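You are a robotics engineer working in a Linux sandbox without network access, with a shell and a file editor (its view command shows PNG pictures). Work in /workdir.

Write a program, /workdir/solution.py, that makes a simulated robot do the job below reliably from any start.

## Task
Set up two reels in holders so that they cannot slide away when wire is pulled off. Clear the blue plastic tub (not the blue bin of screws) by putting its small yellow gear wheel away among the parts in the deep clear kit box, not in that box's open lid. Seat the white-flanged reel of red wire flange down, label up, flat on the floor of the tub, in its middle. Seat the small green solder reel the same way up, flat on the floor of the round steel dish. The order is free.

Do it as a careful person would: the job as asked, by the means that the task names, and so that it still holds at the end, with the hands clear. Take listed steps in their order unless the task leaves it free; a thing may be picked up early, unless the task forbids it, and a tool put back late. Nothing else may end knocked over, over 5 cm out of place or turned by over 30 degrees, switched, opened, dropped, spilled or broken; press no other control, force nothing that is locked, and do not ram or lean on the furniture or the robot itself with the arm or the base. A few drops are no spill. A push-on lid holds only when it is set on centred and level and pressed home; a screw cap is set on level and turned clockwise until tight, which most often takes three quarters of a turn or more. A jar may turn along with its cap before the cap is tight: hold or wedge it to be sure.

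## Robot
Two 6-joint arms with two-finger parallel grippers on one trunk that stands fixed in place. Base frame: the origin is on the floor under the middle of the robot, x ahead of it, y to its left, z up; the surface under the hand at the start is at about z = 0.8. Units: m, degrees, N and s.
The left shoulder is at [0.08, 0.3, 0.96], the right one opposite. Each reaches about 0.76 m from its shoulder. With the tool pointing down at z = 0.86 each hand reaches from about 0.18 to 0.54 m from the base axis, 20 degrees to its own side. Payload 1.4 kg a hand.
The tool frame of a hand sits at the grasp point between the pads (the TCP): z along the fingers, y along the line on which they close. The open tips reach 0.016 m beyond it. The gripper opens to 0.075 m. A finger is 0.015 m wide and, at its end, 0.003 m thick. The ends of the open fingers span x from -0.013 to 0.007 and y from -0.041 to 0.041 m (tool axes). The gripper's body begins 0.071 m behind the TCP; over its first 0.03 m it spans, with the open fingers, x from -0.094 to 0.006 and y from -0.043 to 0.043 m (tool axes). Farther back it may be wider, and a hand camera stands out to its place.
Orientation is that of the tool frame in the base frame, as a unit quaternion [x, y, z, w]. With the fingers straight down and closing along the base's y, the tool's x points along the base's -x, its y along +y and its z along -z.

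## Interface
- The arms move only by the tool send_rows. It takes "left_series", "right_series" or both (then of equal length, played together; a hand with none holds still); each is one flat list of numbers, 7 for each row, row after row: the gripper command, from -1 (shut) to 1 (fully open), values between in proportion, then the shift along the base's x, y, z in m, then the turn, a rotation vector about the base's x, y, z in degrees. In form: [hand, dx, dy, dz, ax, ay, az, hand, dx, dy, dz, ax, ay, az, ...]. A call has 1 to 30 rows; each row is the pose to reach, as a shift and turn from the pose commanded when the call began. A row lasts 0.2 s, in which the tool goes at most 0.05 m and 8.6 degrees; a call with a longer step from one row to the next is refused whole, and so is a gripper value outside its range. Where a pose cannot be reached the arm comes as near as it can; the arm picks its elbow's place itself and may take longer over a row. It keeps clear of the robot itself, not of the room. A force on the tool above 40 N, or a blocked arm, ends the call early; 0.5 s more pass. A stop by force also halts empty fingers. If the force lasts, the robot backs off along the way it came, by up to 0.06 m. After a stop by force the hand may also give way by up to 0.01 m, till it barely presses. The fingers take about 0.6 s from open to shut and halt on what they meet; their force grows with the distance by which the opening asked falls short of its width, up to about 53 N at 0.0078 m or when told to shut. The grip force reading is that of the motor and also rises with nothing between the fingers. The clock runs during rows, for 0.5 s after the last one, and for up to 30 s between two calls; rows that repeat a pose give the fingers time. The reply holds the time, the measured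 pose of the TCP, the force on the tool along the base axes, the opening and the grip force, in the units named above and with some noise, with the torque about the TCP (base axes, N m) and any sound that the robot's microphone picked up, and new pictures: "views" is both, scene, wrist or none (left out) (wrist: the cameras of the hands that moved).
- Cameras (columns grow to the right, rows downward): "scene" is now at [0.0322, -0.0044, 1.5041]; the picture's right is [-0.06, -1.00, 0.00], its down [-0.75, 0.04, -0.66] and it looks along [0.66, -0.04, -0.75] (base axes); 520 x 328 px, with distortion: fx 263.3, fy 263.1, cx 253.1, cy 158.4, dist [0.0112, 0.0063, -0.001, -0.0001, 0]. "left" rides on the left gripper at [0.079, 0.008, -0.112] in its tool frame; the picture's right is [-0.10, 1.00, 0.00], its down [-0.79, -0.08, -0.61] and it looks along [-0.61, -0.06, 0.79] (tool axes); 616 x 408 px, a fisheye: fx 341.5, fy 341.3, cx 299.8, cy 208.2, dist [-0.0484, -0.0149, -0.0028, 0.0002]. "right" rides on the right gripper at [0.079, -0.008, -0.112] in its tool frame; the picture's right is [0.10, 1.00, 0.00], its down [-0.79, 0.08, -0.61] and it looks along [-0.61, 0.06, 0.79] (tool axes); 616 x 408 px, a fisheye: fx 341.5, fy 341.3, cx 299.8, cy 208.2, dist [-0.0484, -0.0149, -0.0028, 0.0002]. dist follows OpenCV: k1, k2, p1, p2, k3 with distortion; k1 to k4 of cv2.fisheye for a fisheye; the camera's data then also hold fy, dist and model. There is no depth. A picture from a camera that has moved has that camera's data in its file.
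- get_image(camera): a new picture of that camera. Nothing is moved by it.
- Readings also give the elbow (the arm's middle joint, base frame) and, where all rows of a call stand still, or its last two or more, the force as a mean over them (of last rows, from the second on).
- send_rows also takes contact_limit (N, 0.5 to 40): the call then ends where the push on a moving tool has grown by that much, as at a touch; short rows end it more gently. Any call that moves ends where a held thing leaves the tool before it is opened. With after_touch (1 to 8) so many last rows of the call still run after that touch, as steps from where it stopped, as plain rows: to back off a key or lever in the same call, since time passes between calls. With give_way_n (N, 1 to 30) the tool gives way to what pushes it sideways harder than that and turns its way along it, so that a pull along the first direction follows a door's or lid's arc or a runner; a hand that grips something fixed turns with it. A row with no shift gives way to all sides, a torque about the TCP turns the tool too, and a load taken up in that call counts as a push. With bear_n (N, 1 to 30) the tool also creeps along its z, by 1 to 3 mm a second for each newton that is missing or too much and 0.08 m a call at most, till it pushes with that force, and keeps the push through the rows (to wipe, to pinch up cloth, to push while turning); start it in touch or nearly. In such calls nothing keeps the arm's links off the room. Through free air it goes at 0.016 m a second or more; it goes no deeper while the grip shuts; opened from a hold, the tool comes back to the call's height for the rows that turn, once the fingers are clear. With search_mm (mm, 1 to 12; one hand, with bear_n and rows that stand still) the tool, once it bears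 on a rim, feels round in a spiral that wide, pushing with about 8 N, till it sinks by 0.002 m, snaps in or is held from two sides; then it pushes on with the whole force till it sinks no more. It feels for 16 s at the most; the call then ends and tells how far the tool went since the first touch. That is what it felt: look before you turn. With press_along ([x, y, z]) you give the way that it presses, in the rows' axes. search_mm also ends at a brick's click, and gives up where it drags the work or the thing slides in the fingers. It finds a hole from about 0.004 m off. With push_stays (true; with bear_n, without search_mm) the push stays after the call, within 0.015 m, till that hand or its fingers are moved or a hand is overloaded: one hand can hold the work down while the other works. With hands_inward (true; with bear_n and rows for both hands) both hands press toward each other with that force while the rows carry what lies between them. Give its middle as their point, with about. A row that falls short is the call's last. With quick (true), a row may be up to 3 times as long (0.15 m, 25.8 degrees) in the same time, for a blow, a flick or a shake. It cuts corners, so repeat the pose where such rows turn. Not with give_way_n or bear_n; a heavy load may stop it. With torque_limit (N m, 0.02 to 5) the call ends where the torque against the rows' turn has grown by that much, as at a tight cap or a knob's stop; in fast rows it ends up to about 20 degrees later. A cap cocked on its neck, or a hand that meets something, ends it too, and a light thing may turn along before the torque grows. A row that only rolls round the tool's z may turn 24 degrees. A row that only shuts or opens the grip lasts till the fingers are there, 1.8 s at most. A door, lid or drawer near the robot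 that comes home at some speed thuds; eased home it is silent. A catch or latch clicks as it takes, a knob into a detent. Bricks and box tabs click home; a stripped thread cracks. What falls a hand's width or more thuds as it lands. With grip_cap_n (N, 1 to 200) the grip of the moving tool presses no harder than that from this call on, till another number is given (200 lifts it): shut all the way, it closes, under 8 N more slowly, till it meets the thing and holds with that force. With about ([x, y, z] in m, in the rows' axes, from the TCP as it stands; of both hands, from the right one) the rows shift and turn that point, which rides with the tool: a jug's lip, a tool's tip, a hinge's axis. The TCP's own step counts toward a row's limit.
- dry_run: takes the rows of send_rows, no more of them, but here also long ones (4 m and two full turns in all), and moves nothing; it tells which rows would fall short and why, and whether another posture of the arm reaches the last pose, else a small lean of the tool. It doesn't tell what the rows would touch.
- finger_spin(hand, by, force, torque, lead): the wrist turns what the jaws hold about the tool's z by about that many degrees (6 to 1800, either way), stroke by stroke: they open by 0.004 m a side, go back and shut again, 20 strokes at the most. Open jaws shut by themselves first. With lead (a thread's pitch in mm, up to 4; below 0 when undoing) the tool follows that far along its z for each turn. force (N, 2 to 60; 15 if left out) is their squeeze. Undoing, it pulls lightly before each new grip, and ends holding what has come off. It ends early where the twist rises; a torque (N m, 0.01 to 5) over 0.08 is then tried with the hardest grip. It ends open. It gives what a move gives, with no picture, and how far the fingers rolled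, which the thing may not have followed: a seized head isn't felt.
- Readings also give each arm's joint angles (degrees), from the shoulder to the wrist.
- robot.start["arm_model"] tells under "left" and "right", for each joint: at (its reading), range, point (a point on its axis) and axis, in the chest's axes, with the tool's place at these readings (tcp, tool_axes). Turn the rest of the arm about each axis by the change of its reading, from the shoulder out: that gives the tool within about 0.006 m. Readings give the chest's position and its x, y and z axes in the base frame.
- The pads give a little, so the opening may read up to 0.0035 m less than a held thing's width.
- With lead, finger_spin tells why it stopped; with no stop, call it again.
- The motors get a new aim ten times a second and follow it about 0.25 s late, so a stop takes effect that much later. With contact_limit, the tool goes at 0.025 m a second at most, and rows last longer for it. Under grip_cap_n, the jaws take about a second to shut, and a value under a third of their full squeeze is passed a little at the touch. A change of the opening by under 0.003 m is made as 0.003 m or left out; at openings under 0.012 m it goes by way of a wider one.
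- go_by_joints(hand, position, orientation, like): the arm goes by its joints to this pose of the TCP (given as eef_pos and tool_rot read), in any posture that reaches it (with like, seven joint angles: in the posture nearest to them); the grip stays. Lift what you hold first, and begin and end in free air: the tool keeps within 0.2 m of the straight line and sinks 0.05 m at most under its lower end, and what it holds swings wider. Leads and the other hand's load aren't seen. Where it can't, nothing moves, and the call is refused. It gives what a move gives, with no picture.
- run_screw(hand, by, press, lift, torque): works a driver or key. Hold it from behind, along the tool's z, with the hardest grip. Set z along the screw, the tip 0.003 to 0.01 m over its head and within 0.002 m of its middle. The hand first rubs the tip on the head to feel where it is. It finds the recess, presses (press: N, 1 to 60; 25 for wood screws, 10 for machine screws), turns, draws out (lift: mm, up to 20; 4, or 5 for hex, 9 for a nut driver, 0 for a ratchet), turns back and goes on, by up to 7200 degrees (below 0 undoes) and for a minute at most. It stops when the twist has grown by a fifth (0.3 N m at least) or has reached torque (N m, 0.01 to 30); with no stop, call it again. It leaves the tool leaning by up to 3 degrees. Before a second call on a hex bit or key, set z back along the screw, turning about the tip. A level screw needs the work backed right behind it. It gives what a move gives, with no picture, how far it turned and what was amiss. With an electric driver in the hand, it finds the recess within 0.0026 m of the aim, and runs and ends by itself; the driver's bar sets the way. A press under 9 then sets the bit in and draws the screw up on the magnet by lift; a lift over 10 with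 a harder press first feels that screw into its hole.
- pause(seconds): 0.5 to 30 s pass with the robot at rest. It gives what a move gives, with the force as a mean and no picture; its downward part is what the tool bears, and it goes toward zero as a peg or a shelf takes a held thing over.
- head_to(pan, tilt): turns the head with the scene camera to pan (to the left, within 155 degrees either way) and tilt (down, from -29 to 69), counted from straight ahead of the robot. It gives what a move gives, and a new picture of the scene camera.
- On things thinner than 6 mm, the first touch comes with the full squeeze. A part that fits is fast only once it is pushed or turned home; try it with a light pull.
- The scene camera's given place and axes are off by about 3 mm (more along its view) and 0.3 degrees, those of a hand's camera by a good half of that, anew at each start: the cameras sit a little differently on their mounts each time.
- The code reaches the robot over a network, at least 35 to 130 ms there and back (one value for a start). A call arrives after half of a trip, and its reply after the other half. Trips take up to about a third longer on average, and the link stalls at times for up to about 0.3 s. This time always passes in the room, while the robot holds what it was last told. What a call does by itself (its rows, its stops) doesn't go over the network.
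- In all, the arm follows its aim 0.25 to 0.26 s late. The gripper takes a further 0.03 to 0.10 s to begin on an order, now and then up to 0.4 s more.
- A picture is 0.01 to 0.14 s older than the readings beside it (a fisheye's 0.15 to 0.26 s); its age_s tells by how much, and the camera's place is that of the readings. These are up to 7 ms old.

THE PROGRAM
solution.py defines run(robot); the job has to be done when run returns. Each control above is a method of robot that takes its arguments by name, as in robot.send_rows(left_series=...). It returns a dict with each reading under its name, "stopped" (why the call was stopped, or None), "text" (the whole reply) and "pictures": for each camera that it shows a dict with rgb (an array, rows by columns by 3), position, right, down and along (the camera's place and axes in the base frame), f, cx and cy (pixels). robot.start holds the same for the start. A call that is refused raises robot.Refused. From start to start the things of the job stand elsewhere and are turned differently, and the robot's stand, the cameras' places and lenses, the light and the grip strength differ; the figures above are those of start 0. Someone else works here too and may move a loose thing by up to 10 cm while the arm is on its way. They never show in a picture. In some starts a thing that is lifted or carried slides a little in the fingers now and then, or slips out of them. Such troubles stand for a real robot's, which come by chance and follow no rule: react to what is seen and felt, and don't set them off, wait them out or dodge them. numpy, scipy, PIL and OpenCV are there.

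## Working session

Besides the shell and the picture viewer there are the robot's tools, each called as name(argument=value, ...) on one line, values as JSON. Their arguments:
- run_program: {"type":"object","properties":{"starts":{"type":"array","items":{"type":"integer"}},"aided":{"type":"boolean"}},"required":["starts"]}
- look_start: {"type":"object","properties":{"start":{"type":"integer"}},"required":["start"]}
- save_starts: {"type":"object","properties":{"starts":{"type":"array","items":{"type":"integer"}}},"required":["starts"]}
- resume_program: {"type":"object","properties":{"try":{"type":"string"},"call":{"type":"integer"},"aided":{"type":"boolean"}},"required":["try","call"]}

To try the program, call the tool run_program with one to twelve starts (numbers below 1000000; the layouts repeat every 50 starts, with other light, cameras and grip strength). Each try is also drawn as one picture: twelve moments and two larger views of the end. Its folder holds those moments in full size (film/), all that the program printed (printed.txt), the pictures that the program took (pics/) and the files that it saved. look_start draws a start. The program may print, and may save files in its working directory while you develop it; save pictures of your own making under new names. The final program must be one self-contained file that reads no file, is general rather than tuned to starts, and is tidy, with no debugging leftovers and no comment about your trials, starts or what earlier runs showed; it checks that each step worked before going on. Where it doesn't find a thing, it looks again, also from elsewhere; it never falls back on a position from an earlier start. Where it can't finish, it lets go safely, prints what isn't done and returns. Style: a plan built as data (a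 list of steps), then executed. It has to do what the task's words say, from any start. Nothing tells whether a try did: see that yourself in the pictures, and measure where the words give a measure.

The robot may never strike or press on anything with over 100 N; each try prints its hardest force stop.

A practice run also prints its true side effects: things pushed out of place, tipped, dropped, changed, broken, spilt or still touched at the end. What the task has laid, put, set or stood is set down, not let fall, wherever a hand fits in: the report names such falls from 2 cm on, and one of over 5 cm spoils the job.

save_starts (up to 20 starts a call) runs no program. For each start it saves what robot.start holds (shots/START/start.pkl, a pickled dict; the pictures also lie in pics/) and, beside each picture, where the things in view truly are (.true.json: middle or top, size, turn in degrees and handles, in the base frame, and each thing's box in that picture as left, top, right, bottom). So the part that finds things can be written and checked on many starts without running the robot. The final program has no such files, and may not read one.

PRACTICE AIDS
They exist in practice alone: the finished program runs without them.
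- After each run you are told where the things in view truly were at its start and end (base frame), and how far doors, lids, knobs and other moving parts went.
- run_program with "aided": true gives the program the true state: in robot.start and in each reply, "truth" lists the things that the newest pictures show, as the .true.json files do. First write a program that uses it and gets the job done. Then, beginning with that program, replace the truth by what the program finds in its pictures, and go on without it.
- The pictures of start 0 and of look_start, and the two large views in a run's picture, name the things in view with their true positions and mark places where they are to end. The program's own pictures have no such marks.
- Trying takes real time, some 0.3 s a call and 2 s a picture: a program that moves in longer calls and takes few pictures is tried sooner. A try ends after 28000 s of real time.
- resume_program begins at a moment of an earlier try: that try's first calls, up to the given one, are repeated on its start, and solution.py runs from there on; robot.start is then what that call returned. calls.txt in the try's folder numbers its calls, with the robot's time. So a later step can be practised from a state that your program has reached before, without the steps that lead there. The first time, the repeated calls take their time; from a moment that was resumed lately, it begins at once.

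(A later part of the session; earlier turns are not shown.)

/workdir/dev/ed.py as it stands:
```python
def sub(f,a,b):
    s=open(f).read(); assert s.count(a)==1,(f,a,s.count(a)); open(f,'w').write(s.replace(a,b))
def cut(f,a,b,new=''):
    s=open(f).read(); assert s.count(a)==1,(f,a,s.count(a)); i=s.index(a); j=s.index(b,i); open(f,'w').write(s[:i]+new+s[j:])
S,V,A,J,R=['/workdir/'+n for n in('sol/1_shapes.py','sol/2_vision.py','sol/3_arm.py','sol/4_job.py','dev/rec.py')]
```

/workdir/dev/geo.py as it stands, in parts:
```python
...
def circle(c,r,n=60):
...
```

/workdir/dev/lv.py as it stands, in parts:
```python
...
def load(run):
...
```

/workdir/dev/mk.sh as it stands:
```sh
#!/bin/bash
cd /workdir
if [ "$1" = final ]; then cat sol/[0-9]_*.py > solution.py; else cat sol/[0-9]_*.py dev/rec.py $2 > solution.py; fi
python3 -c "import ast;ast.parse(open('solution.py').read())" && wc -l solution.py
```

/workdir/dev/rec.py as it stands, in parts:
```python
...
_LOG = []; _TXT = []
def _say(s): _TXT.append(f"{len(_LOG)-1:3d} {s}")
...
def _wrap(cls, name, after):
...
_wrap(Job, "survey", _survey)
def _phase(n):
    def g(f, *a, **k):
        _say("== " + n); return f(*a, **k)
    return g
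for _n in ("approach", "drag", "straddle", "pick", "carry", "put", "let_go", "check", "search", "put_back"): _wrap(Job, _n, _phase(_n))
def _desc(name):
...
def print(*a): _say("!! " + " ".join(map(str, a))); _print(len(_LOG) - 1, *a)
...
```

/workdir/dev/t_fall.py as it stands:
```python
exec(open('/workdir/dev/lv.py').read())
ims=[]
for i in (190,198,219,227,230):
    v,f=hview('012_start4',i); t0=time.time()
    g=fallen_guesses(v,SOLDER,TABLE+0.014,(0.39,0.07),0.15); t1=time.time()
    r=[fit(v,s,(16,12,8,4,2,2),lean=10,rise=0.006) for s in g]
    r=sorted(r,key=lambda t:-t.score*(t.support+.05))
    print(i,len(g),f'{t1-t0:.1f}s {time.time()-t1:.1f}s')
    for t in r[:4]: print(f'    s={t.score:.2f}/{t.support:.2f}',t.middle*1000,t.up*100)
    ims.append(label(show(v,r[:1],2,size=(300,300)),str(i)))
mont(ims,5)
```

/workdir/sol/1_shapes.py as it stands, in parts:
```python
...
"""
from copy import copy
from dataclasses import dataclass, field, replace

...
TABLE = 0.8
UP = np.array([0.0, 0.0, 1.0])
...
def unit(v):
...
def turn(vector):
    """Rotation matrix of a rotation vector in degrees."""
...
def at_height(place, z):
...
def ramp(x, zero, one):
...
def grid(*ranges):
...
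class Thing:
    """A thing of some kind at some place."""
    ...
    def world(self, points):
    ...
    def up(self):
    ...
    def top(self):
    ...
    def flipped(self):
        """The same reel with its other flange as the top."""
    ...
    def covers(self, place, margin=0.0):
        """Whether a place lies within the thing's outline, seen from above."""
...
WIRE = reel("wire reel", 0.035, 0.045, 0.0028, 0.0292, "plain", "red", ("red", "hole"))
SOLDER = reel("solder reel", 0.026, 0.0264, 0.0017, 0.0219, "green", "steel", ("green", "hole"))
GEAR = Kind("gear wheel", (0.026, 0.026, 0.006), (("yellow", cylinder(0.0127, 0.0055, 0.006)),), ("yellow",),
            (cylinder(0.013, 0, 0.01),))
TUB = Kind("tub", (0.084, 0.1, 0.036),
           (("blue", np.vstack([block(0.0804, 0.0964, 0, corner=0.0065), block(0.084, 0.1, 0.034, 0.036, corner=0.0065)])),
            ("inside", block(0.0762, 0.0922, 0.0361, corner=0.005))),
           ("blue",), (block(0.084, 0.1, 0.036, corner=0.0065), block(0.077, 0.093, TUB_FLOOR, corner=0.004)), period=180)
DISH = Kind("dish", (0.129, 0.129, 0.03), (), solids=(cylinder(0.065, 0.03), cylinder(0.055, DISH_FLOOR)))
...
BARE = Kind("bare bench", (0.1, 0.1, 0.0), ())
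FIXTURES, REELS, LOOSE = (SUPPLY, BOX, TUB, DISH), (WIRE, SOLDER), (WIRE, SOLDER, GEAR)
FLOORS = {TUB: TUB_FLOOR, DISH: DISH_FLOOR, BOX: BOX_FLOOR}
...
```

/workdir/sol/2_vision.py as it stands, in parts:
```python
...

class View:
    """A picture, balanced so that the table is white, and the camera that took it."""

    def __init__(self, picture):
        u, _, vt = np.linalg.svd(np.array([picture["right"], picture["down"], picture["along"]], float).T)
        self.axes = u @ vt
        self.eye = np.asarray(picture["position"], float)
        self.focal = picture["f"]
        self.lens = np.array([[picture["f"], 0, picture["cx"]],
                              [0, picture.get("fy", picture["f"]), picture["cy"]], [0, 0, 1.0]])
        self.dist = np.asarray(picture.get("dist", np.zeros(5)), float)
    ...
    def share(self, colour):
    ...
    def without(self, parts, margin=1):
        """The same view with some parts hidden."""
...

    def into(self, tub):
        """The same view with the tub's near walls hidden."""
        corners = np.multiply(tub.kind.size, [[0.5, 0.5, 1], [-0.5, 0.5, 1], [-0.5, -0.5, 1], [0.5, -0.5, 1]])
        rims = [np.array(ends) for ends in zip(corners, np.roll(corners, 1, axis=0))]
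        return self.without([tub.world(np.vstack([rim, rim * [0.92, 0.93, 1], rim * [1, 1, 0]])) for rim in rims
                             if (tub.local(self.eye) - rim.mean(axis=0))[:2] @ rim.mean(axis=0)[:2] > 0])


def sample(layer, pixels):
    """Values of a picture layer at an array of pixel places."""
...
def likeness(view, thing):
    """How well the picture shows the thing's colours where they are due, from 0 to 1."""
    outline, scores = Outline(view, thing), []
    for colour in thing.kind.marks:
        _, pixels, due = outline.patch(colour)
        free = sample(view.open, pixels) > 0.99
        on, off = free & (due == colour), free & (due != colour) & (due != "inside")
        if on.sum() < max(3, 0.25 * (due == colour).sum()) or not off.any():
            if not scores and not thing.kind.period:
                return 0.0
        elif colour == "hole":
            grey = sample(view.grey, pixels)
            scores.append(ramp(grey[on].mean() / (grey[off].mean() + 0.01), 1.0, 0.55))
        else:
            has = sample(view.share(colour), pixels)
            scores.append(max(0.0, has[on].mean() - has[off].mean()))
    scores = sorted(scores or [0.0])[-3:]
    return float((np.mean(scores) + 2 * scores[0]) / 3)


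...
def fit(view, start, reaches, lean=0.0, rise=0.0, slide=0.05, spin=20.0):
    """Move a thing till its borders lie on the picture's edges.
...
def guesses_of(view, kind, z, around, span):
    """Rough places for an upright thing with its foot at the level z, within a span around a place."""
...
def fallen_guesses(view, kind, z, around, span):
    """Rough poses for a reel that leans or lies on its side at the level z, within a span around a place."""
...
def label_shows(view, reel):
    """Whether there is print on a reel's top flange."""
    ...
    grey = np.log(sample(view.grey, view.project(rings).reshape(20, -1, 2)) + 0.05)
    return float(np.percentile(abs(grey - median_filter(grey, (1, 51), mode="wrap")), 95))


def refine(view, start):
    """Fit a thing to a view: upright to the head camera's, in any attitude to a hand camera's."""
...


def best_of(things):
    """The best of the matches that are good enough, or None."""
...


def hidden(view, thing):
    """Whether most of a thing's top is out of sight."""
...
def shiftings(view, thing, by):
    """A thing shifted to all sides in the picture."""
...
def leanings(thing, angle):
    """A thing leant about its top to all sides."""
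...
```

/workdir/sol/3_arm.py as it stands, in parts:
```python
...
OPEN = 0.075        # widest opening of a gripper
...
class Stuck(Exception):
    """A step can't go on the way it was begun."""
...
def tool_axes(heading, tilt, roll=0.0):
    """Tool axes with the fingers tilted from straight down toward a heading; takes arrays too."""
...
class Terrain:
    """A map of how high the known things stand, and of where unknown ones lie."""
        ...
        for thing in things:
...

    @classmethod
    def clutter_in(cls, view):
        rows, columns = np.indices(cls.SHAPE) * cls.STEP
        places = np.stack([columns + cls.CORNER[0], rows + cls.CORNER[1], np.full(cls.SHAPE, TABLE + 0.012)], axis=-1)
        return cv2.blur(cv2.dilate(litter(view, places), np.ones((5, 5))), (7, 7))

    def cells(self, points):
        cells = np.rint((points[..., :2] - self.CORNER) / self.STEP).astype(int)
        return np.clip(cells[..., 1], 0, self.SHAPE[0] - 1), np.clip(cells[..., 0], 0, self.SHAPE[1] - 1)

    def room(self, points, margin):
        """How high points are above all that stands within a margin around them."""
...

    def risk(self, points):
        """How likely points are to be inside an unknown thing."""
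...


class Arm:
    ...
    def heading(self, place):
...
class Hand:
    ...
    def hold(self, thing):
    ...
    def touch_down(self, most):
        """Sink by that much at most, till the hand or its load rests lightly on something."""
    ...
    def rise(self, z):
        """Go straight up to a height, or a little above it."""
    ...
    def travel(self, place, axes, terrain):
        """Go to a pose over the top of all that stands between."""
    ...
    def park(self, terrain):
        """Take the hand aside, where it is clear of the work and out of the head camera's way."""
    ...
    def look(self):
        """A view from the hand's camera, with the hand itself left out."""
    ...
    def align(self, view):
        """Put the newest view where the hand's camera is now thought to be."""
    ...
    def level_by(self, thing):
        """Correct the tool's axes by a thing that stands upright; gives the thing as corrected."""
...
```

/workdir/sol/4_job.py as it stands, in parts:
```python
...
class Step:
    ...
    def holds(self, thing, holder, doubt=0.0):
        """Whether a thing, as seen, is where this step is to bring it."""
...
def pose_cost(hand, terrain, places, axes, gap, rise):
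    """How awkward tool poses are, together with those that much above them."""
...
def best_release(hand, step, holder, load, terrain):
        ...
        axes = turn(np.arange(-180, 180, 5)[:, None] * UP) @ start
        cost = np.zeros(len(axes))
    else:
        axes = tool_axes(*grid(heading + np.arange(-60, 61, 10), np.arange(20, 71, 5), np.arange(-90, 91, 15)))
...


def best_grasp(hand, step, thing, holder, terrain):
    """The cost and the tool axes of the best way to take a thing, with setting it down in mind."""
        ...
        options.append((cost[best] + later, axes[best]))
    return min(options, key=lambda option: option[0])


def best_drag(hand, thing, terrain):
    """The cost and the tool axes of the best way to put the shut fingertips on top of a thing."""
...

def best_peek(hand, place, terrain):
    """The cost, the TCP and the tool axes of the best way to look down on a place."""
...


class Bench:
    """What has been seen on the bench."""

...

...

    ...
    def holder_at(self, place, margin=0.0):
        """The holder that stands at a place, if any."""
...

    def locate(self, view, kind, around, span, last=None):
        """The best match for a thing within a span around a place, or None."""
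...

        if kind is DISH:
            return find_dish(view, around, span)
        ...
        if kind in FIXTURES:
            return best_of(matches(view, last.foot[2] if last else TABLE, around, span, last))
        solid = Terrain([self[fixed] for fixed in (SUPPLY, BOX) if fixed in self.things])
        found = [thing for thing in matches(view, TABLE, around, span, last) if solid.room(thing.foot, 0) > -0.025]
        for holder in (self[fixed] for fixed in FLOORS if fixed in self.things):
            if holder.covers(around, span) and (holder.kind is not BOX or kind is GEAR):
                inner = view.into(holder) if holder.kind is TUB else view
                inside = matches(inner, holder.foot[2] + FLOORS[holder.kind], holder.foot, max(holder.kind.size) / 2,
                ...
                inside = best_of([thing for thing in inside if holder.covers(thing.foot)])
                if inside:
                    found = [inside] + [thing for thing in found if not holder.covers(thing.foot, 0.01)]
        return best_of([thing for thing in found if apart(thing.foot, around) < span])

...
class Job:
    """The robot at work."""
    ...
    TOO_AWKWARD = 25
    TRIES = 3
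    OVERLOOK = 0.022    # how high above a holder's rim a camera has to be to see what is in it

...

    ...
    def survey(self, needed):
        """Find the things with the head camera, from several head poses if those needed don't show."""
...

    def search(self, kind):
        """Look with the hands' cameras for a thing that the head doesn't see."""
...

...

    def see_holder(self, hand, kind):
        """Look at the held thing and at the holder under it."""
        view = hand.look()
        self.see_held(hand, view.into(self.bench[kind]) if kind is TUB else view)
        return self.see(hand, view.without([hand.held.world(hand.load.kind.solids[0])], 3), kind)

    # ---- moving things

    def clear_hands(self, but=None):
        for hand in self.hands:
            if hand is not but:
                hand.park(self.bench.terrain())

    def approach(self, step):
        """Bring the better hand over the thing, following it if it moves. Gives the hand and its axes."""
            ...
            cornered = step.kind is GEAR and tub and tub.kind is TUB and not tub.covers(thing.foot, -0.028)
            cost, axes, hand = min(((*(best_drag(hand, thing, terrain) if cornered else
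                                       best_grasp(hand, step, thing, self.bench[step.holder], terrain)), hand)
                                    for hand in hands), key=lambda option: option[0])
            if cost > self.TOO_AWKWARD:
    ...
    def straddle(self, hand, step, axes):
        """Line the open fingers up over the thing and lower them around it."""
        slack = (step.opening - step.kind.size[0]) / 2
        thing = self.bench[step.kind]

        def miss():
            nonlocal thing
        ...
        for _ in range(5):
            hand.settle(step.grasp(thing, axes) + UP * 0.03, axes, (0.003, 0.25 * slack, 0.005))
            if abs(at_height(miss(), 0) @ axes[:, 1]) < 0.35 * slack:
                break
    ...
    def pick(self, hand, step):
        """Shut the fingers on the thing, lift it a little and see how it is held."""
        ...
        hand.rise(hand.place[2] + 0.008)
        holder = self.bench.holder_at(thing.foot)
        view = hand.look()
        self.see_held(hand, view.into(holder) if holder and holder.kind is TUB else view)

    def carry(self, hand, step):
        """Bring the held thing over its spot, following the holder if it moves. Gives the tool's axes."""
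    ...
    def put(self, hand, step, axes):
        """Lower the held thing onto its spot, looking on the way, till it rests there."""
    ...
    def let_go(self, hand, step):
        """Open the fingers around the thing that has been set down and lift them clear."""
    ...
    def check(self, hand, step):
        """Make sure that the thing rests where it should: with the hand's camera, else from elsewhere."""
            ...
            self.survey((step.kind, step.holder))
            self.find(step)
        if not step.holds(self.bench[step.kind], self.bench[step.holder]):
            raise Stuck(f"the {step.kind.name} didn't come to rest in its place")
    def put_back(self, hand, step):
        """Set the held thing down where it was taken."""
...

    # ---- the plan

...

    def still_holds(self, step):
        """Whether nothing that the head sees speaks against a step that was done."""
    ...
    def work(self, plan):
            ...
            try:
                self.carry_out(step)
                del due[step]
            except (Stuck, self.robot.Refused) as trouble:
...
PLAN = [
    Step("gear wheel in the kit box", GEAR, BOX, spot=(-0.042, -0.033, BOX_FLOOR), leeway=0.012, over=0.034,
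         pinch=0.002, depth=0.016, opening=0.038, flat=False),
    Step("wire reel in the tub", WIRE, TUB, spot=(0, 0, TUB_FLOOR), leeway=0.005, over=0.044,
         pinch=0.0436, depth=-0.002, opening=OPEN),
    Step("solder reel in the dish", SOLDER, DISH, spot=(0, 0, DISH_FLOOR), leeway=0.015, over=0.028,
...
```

View /workdir/tmp/m.png

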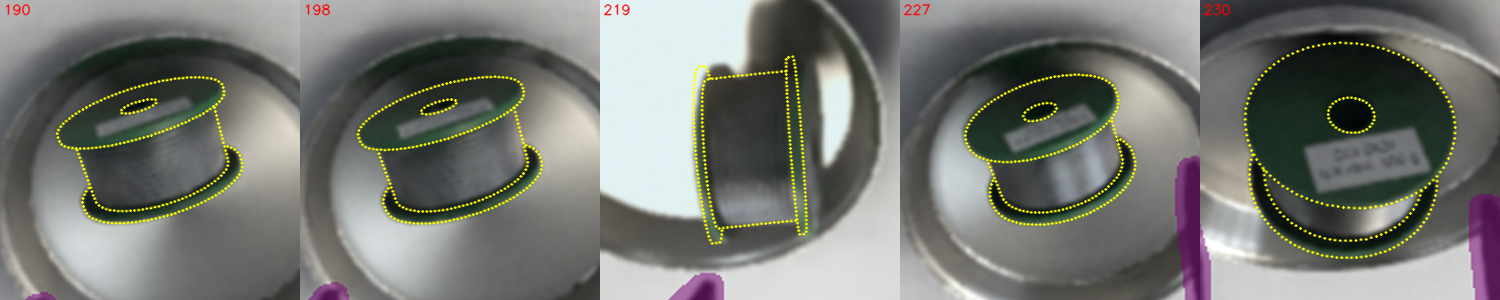

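```bash
cd /workdir && cat > tmp/e.py <<'E'
exec(open('dev/ed.py').read())
sub(S,"from copy import copy\n","from contextlib import suppress\nfrom copy import copy\n")
# vision
sub(V,'''    def into(self, tub):
        """The same view with the tub's near walls hidden."""
''','''    def into(self, tub):
        """The same view with the near walls of a holder hidden, if that is the tub."""
        if not tub or tub.kind is not TUB:
            return self
''')
sub(V,'''        elif colour == "hole":
            grey = sample(view.grey, pixels)
            scores.append(ramp(grey[on].mean() / (grey[off].mean() + 0.01), 1.0, 0.55))
        else:
            has = sample(view.share(colour), pixels)
            scores.append(max(0.0, has[on].mean() - has[off].mean()))
''','''        elif colour != "hole":
            has = sample(view.share(colour), pixels)
            scores.append(max(0.0, has[on].mean() - has[off].mean()))
        elif abs(thing.up @ unit(view.eye - thing.middle)) > 0.3:
            grey = sample(view.grey, pixels)
            scores.append(ramp(grey[on].mean() / (grey[off].mean() + 0.01), 1.0, 0.55))
''')
cut(V,"def refine(view, start):","def best_of(",'''def refine(view, start, lean=4):
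    """Fit a thing to a view: upright to the head camera's, in any attitude to a hand camera's."""
    return fit(view, start, FAR_TO_NEAR, lean, rise=0.006) if view.fisheye else fit(view, start, (4, 3, 2))


def matches(view, kind, z, around, span, last):
    """What may be a thing that rests on the level z, within a span around a place or where it last was."""
    found = [refine(view, start) for start in guesses_of(view, kind, z, around, span) + ([last] if last else [])]
    if kind not in REELS or not view.fisheye:
        return found
    if not any(thing.support > 0.45 and thing.score > kind.sure for thing in found):
        found += [refine(view, start, lean=10) for start in fallen_guesses(view, kind, z, around, span)]
    return [thing for thing in found if thing.support > 0.35]


''')
sub(V,"\n\nclass View:",'''FAR_TO_NEAR = (16, 12, 8, 4, 2, 2)      # how many pixels away edges are looked for, round by round


class View:''')
sub(V,"    return float(np.percentile(abs(grey - median_filter(grey, (1, 51), mode=\"wrap\")), 95))","    return float(np.percentile(abs(grey - median_filter(grey, (1, 51), mode=\"wrap\")), 95)) > 0.15")
# arm
sub(A,'''    def cells(self, points):
        cells = np.rint((points[..., :2] - self.CORNER) / self.STEP).astype(int)
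        return np.clip(cells[..., 1], 0, self.SHAPE[0] - 1), np.clip(cells[..., 0], 0, self.SHAPE[1] - 1)
''','''    @classmethod
    def cells(cls, points):
        cells = np.rint((points[..., :2] - cls.CORNER) / cls.STEP).astype(int)
        return np.clip(cells[..., 1], 0, cls.SHAPE[0] - 1), np.clip(cells[..., 0], 0, cls.SHAPE[1] - 1)
''')
sub(A,'''    def risk(self, points):''','''    def bareness(self, points):
        """How far points are from all things, seen from above."""
        bare = (self.heights < TABLE + 0.001) & (self.clutter < 0.2)
        return cv2.distanceTransform(bare.astype(np.uint8), cv2.DIST_L2, 3)[self.cells(points)] * self.STEP

    def risk(self, points):''')
# job
sub(J,'''        cost = np.zeros(len(axes))
''','''        cost = 10 * (axes @ load.up @ turn(UP * heading)[:, 0]) ** 2     # a lying reel is best left crosswise
''')
cut(J,"def best_peek(","class Bench:",'''def best_peek(hand, place, side, distance, terrain):
    """The cost, the TCP and the tool axes of the best way to look at a place from a side."""
    axes = tool_axes(*grid(hand.arm.heading(place) + np.arange(-180, 180, 15), np.arange(0, 61, 10), np.arange(-180, 180, 15)))
    eye, sight = hand.camera[0], hand.camera[1] @ unit([0, -0.25, 1])
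    axes = axes[axes @ sight @ side < -0.8]
    places = place - axes @ (eye + distance * sight)
    cost = pose_cost(hand, terrain, places, axes, OPEN, 0) + 40 * (1 + axes @ sight @ side)
    return cost.min(), places[cost.argmin()], axes[cost.argmin()]


def cheapest(options):
    """The option with the least cost, which is its first item."""
    return min(options, key=lambda option: option[0])


''')
sub(J,"    return min(options, key=lambda option: option[0])\n\n\ndef best_drag","    return cheapest(options)\n\n\ndef best_drag")
cut(J,"    def locate(self, view","        if kind is DISH:",'''    def bare_spot(self, near):
        """A place not far from another that is well within reach and clear of all things."""
        places = np.c_[tuple(grid(np.arange(0.35, 0.5, 0.01), np.arange(-0.3, 0.31, 0.01), [TABLE]))]
        worth = np.minimum(self.terrain().bareness(places), 0.1) - 0.1 * np.linalg.norm(places - near, axis=1)
        return Thing(BARE, places[worth.argmax()])

    def add(self, thing):
        """Enter a thing that the head may have taken for clutter."""
        self.things[thing.kind] = thing
        row, column = Terrain.cells(thing.middle)
        cv2.circle(self.clutter, (int(column), int(row)), int((thing.kind.size[0] / 2 + 0.035) / Terrain.STEP), 0, -1)

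    def locate(self, view, kind, around, span, last=None):
        """The best match for a thing within a span around a place, or None."""
''')
sub(J,"best_of(matches(view, last.foot[2]","best_of(matches(view, kind, last.foot[2]")
sub(J,"matches(view, TABLE, around, span, last) if solid.room(thing.foot, 0) > -0.025]","matches(view, kind, TABLE, around, span, last) if solid.room(thing.foot, 0) > -0.025]")
cut(J,"                inner = view.into(holder) if","                if inside:",'''                inside = matches(view.into(holder), kind, holder.foot[2] + FLOORS[holder.kind], holder.foot,
                                 max(holder.kind.size) / 2, last if last and holder.covers(last.middle) else None)
                inside = best_of([thing for thing in inside if holder.covers(thing.middle)])
''')
sub(J,"if not holder.covers(thing.foot, 0.01)]","if not holder.covers(thing.middle, 0.01)]")
sub(J,"    TRIES = 3\n","    TRIES = 5\n")
cut(J,"    def search(self, kind):","    def see_holder(",'''    def peek(self, place, sides, distance):
        """Aim the better hand's camera at a place, from one of some sides. Gives the hand."""
        terrain = self.bench.terrain()
        cost, tcp, axes, hand = cheapest((*best_peek(hand, place, side, distance, terrain), hand)
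                                         for hand in self.hands for side in sides)
        if cost > self.TOO_AWKWARD:
            raise Stuck("no hand can get a look")
        self.clear_hands(but=hand)
        hand.opening = OPEN
        hand.travel(tcp, axes, terrain)
        return hand

    def search(self, kind):
        """Look for a thing with the hands' cameras: where it was seen, in the holders, all over the bench."""
        places = [things[kind].foot for things in (self.bench.things, self.last_seen) if kind in things]
        places += [self.bench[holder].foot for holder in FLOORS if holder in self.bench.things and kind in LOOSE]
        places += [(x, y, TABLE) for x in (0.38, 0.58) for y in (0, -0.28, 0.28)]
        for place in places:
            with suppress(Stuck):
                hand = self.peek(at_height(place, TABLE), [UP], 0.26)
                view, holder = hand.look(), self.bench.holder_at(place)
                if holder and holder.kind is not kind:
                    self.see(hand, view, holder.kind)
                thing = self.bench.locate(hand.align(view), kind, place, 0.18)
                if thing:
                    return self.bench.add(thing)
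        raise Stuck(f"the {kind.name} is nowhere to be seen")

    def find(self, *kinds):
        for kind in kinds:
            if kind not in self.bench.things:
                self.search(kind)

    def see(self, hand, view, kind, upright=False):
        """Find a thing again in a hand's view; one that is known to stand upright tells how the tool truly lies."""
        last = self.bench[kind]
        thing = self.bench.locate(view, kind, last.foot, 0.14, last)
        if not thing:
            raise Stuck(f"the {kind.name} doesn't show in the {hand.side} hand's camera")
        if thing.up @ last.up < 0:
            thing = thing.flipped()
        self.bench.things[kind] = hand.level_by(thing) if upright or kind is TUB else thing
        return self.bench[kind]

    def see_loose(self, hand, kind):
        """Look at a thing that lies on the bench or in a holder."""
        view, last = hand.look(), self.bench[kind]
        holder = self.bench.holder_at(last.middle, kind.size[0] / 2)
        if holder:
            now = self.see(hand, view.without([last.world(kind.solids[0])]), holder.kind)
            view = hand.align(view)
            last = self.bench.things[kind] = replace(last, foot=last.foot + now.foot - holder.foot)
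            if kind is GEAR and now.kind is TUB and hidden(view.into(now), last):
                return last
        thing = self.see(hand, view, kind, upright=not holder and kind is not GEAR)
        if kind is GEAR or thing.lean < 3:
            self.bench.things[kind] = replace(thing, axes=np.eye(3))
        return self.bench[kind]

    def inspect(self, kind):
        """Look a reel's flange in the face. Gives the reel with the labelled flange as its top."""
        reel = self.bench[kind]
        hand = self.peek(reel.middle, [unit(UP + up) for up in (reel.up, -reel.up) if up[2] > -0.4], 0.2)
        reel = self.see_loose(hand, kind)
        view = hand.look().into(self.bench.holder_at(reel.middle))
        reel = reel if (view.eye - reel.middle) @ reel.up > 0 else reel.flipped()
        return reel if label_shows(view, reel) else reel.flipped()

    def see_held(self, hand, view):
        """Find how the held thing lies in the fingers; it may have slid or tipped in them."""
        def match(start):
            return fit(view, start, FAR_TO_NEAR, lean=8, rise=0.006, slide=0.006)

        held = match(hand.held)
        if held.kind in REELS and held.support < 0.4:
            starts = shiftings(view, hand.held, 0.008) + leanings(hand.held, 20)
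            held = max([held, *map(match, starts)], key=lambda thing: thing.support)
        if held.score > 0.6 * held.kind.sure:
            hand.hold(held)
        self.last_seen[held.kind] = hand.held

''')
cut(J,"    def see_holder(","    # ---- moving things",'''    def see_holder(self, hand, kind):
        """Look at the held thing and at the holder under it."""
        view = hand.look()
        self.see_held(hand, view.into(self.bench[kind]))
        if kind is not BARE:
            self.see(hand, view.without([hand.held.world(hand.load.kind.solids[0])], 3), kind)
        return self.bench[kind]

''')
sub(J,'''            if hand is not but:
                hand.park(self.bench.terrain())
''','''            if hand is not but:
                with suppress(Stuck):
                    hand.park(self.bench.terrain())
''')
sub(J,'''min(((*(best_drag(hand, thing, terrain) if cornered else
                                       best_grasp(hand, step, thing, self.bench[step.holder], terrain)), hand)
                                    for hand in hands), key=lambda option: option[0])''','''cheapest((*(best_drag(hand, thing, terrain) if cornered else
                                           best_grasp(hand, step, thing, self.bench[step.holder], terrain)), hand)
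                                        for hand in hands)''')
sub(J,'''        thing = self.bench[step.kind]

        def miss():''','''        thing, above = self.bench[step.kind], unit(UP - axes[2, 1] * axes[:, 1])

        def miss():''')
sub(J,'''+ UP * 0.03, axes, (0.003, 0.25 * slack, 0.005))
            if abs(at_height(miss(), 0) @ axes[:, 1]) < 0.35 * slack:''','''+ above * 0.03, axes, (0.003, 0.25 * slack, 0.005))
            if abs(miss() @ axes[:, 1]) < 0.35 * slack:''')
sub(J,'''        holder = self.bench.holder_at(thing.foot)
        view = hand.look()
        self.see_held(hand, view.into(holder) if holder and holder.kind is TUB else view)
''','''        self.see_held(hand, hand.look().into(self.bench.holder_at(thing.middle)))
''')
sub(J,"            self.find(step)\n        if not step.holds","            self.find(step.holder, step.kind)\n        if not step.holds")
cut(J,"    # ---- the plan","    def still_holds",'''    def transfer(self, step):
        """Take the thing to its spot, unless a close look shows that it is there. Gives the hand."""
        for _ in range(3):
            hand, axes = self.approach(step)
            if step.holds(self.bench[step.kind], self.bench[step.holder]):
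                return hand
            try:
                self.straddle(hand, step, axes)
            except Moved:
                hand.rise(self.bench[step.kind].top[2] + 0.05)
                continue
            self.pick(hand, step)
            self.put(hand, step, self.carry(hand, step))
            self.let_go(hand, step)
            return hand
        raise Stuck(f"the {step.kind.name} keeps moving")

    def set_right(self, step):
        """Stand a reel that has fallen over label up on the bare bench; if need be, lay it down handily first."""
        def cost(errand, reel):
            return min(best_grasp(hand, errand, reel, self.bench[BARE], self.bench.terrain(step.kind))[0]
                       for hand in self.hands)

        stand = replace(step, holder=BARE, spot=(0, 0, 0), leeway=0.02, over=0.03)
        lay = replace(stand, lying=True)
        for _ in range(4):
            reel = self.bench.things[step.kind] = self.inspect(step.kind)
            if reel.lean < 40:
                return
            self.bench.things[BARE] = self.bench.bare_spot(reel.middle)
            _, errand, self.bench.things[step.kind] = cheapest(
                (cost(errand, way) + 8 * errand.lying, errand, way)
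                for errand, way in ((stand, reel), (lay, reel), (lay, reel.flipped())))
            self.transfer(errand)
        raise Stuck(f"the {step.kind.name} doesn't stay on its flange")

    # ---- the plan

    def carry_out(self, step, again):
        """One try at a step. After a mishap the thing may be anywhere and any way up."""
        self.find(step.holder)
        if again or step.kind not in self.bench.things:
            self.search(step.kind)
        if again and step.kind in REELS:
            self.set_right(step)
        if step.flat or not step.holds(self.bench[step.kind], self.bench[step.holder]):
            self.check(self.transfer(step), step)

    def recover(self, step):
        """Leave both hands empty and clear of all things after a try that failed."""
        for hand in self.hands:
            with suppress(Stuck, self.robot.Refused):
                if hand.load:
                    self.put_back(hand, step)
            with suppress(Stuck, self.robot.Refused):
                if hand.load:
                    hand.touch_down(0.04)
                    self.let_go(hand, step)
            hand.rise(TABLE + 0.13)

''')
sub(J,"                self.carry_out(step)\n","                self.carry_out(step, again=tries[step] > 1)\n")
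sub(R,'"search", "put_back")','"search", "put_back", "inspect", "peek", "set_right")')
E
python3 tmp/e.py && dev/mk.sh dev && cat dev/t_turn.py && python3 dev/t_fall.py | grep -A2 ^219
```

```text
1554 solution.py
exec(open('/workdir/dev/lv.py').read())
d=load('012_start4')[0][2]
class Rb: start=d
hs=[Hand(Rb,x) for x in('left','right')]
# check nod against readings
L=load('012_start4')
for i in (8,44,100,177,217):
    r=L[i][2]
    for h in hs:
        if 'left_eef_pos' in r: h.reading=r; print(h.side[0],round(h.arm.most_nod-h.arm.posture(h.place,h.axes)[1]),round(88-r[h.side+'_joint angles'][4]),end='; ')
print()
b=Bench()
for t in d['truth']:
    if t['name'] in NAMES and NAMES[t['name']] in FIXTURES: b.things[NAMES[t['name']]]=true_thing(t)
for step,places in((PLAN[2],[(.375,.077,.814),(.33,.2,.8),(.52,.2,.8)]),(PLAN[1],[(.38,-.14,.8),(.36,-.3,.8),(.48,-.13,.804)])):
  for p in places:
    out=[]
    for hd in list(range(0,360,30))+[None]:
        up=turn(UP*hd)@[1,0,0] if hd is not None else UP
        th=Thing(step.kind,np.array(p)+UP*resting_height(step.kind,up)-up*step.kind.size[2]/2,swing(UP,up))
        st=replace(step,holder=BARE,spot=(0,0,0),over=.03,lying=hd is None)
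        spot=Thing(BARE,np.array([.38,.2 if p[1]>0 else -.27,.8]))
        c=[best_grasp(h,st,th,spot,b.terrain()) for h in hs]; k=int(c[1][0]<c[0][0])
        rel=np.degrees(np.arcsin(c[k][1][:,0]@up))
        out.append(f"{hd}:{'lr'[k]}{min(c[k][0],99):.0f}/{-rel:.0f}")
    print(step.kind.name,p,' '.join(out))
219 16 0.5s 0.6s
    s=0.78/0.49 [382.3  69.2 838.9] [ 85.9 -48.   17.7]
    s=0.75/0.51 [383.9  72.7 834.9] [-88.   46.4 -10.4]
```

```bash
cd /workdir && cat > tmp/e.py <<'E'
exec(open('dev/ed.py').read())
cut(J,"        self.find(step.holder)\n        if again or","    def recover(",'''        self.find(step.holder, step.kind)
        if not step.flat and step.holds(self.bench[step.kind], self.bench[step.holder]):
            return
        if again:
            self.search(step.kind)
            if step.kind in REELS:
                self.set_right(step)
        self.check(self.transfer(step), step)

''')
sub(R,"def _phase(n):",'''def _insp(f, job, kind):
    t = f(job, kind); _LOG[-1][3].setdefault("fits", []).append((t.kind.name, t.foot, t.axes, t.foot, t.axes, t.score, _LOG[-1][3]["eye"], _LOG[-1][3]["axes"])); _say(f"   INSPECT mid={t.middle*1000} up={t.up*100}"); return t
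_wrap(Job, "inspect", _insp)
def _phase(n):''')
E
python3 tmp/e.py
cat > dev/x1.py <<'E'

# experiment: turn reels upside down with the robot, then let the recovery do its work
def _run(robot):
    job = Job(robot)
    job.survey([TUB, DISH, WIRE, SOLDER])
    for step in (PLAN[2], PLAN[1]):
        try:
            stand = replace(step, holder=BARE, spot=(0, 0, 0), leeway=0.02, over=0.03)
            job.bench.things[BARE] = job.bench.bare_spot(job.bench[step.kind].middle)
            _say(f"XX lay {job.bench[BARE].foot}")
            job.transfer(replace(stand, lying=True))
            job.bench.things[step.kind] = job.inspect(step.kind).flipped()
            job.bench.things[BARE] = job.bench.bare_spot(job.bench[step.kind].middle)
            _say(f"XX flip {job.bench[BARE].foot}")
            job.transfer(stand)
            job.survey([TUB, DISH])
            _say("XX recover")
            job.search(step.kind)
            job.set_right(step)
            job.survey([TUB, DISH, WIRE, SOLDER])
        except Stuck as e:
            print("XX", e); job.recover(step); job.survey([TUB, DISH, WIRE, SOLDER])
E
dev/mk.sh dev dev/x1.py
```

```text
1580 solution.py
```

run_program(starts=[4], aided=true)

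```text
start 4: the program ran to its end; ended at 143 s after 133 calls; force stops 0; side effects: none; picture: runs/013_start4/film.png
truly, at the start (base frame, m): gear wheel middle [0.48, -0.13, 0.809], turned -180.0 degrees; deep kit box middle [0.714, -0.135, 0.827], turned 157.0 degrees; wire reel middle [0.402, -0.387, 0.822], turned -175.0 degrees; plastic cell tub middle [0.48, -0.13, 0.818], turned -180.0 degrees; solder reel middle [0.454, 0.205, 0.813], turned 87.0 degrees; dish top [0.404, 0.063, 0.814], turned 72.0 degrees; cross screwdriver middle [0.558, 0.335, 0.815], turned -87.0 degrees; supply power button middle [0.54, -0.396, 0.829], slid to -0.0 (shut 0.0, open 0.003); output button middle [0.521, -0.429, 0.829], slid to -0.0 (shut 0.0, open 0.003); marker pen middle [0.33, -0.46, 0.809], turned -100.0 degrees; voltage knob middle [0.483, -0.477, 0.884], turned to 0.0 degrees (shut 0.0, open 270.0); hex key middle [0.607, 0.405, 0.802], turned -100.0 degrees; steel parts dish middle [0.404, 0.063, 0.815], turned 72.0 degrees; bench power supply middle [0.561, -0.47, 0.864], turned -120.0 degrees; deep kit box catch middle [0.601, -0.134, 0.854], turned to 90.0 degrees (shut 0.0, open 90.0); servo plug middle [0.616, -0.138, 0.857], turned 167.0 degrees
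truly, at the end (base frame, m): gear wheel middle [0.48, -0.13, 0.809], turned -180.0 degrees; deep kit box middle [0.714, -0.135, 0.827], turned 157.0 degrees; wire reel middle [0.405, -0.356, 0.822], turned 123.0 degrees; plastic cell tub middle [0.48, -0.13, 0.818], turned -180.0 degrees; solder reel middle [0.462, 0.204, 0.813], turned 85.0 degrees; dish top [0.404, 0.063, 0.814], turned 72.0 degrees; marker pen middle [0.33, -0.46, 0.809], turned -100.0 degrees; voltage knob middle [0.483, -0.477, 0.884], turned to 0.0 degrees (shut 0.0, open 270.0); masking tape middle [0.4, -0.62, 0.812], turned -180.0 degrees; output button middle [0.521, -0.429, 0.829], slid to -0.0 (shut 0.0, open 0.003); supply power button middle [0.54, -0.396, 0.829], slid to -0.0 (shut 0.0, open 0.003); bench power supply middle [0.561, -0.47, 0.864], turned -120.0 degrees; cross screwdriver middle [0.558, 0.335, 0.815], turned -87.0 degrees; frame screw middle [0.561, 0.555, 0.803], turned -140.0 degrees; hex key middle [0.607, 0.405, 0.802], turned -100.0 degrees; glass fuse middle [0.596, 0.5, 0.802], turned -90.0 degrees
truly, parts that move: supply power button slides from 0 (shut) to 3 (open) mm: -0 at the start, -0 to -0 on the way, -0 at the end; output button slides from 0 (shut) to 3 (open) mm: -0 at the start, -0 to -0 on the way, -0 at the end; voltage knob turns from 0 (shut) to 270 (open) degrees: 0 at the start, 0 to 0 on the way, 0 at the end; deep kit box catch turns from 0 (shut) to 90 (open) degrees: 90 at the start, 90 to 90 on the way, 90 at the end; drone motor turns from 0 (shut) to 360 (open) degrees: -0 at the start, -0 to -0 on the way, -0 at the end; drone motor turns from 0 (shut) to 360 (open) degrees: -0 at the start, -0 to -0 on the way, -0 at the end; drone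 motor turns from 0 (shut) to 360 (open) degrees: 0 at the start, 0 to 0 on the way, 0 at the end; servo horn turns from -90 (shut) to 90 (open) degrees: -0 at the start, -0 to -0 on the way, -0 at the end
55 XX the solder reel doesn't go down into the bare bench
127 XX the wire reel slipped out of the fingers
```

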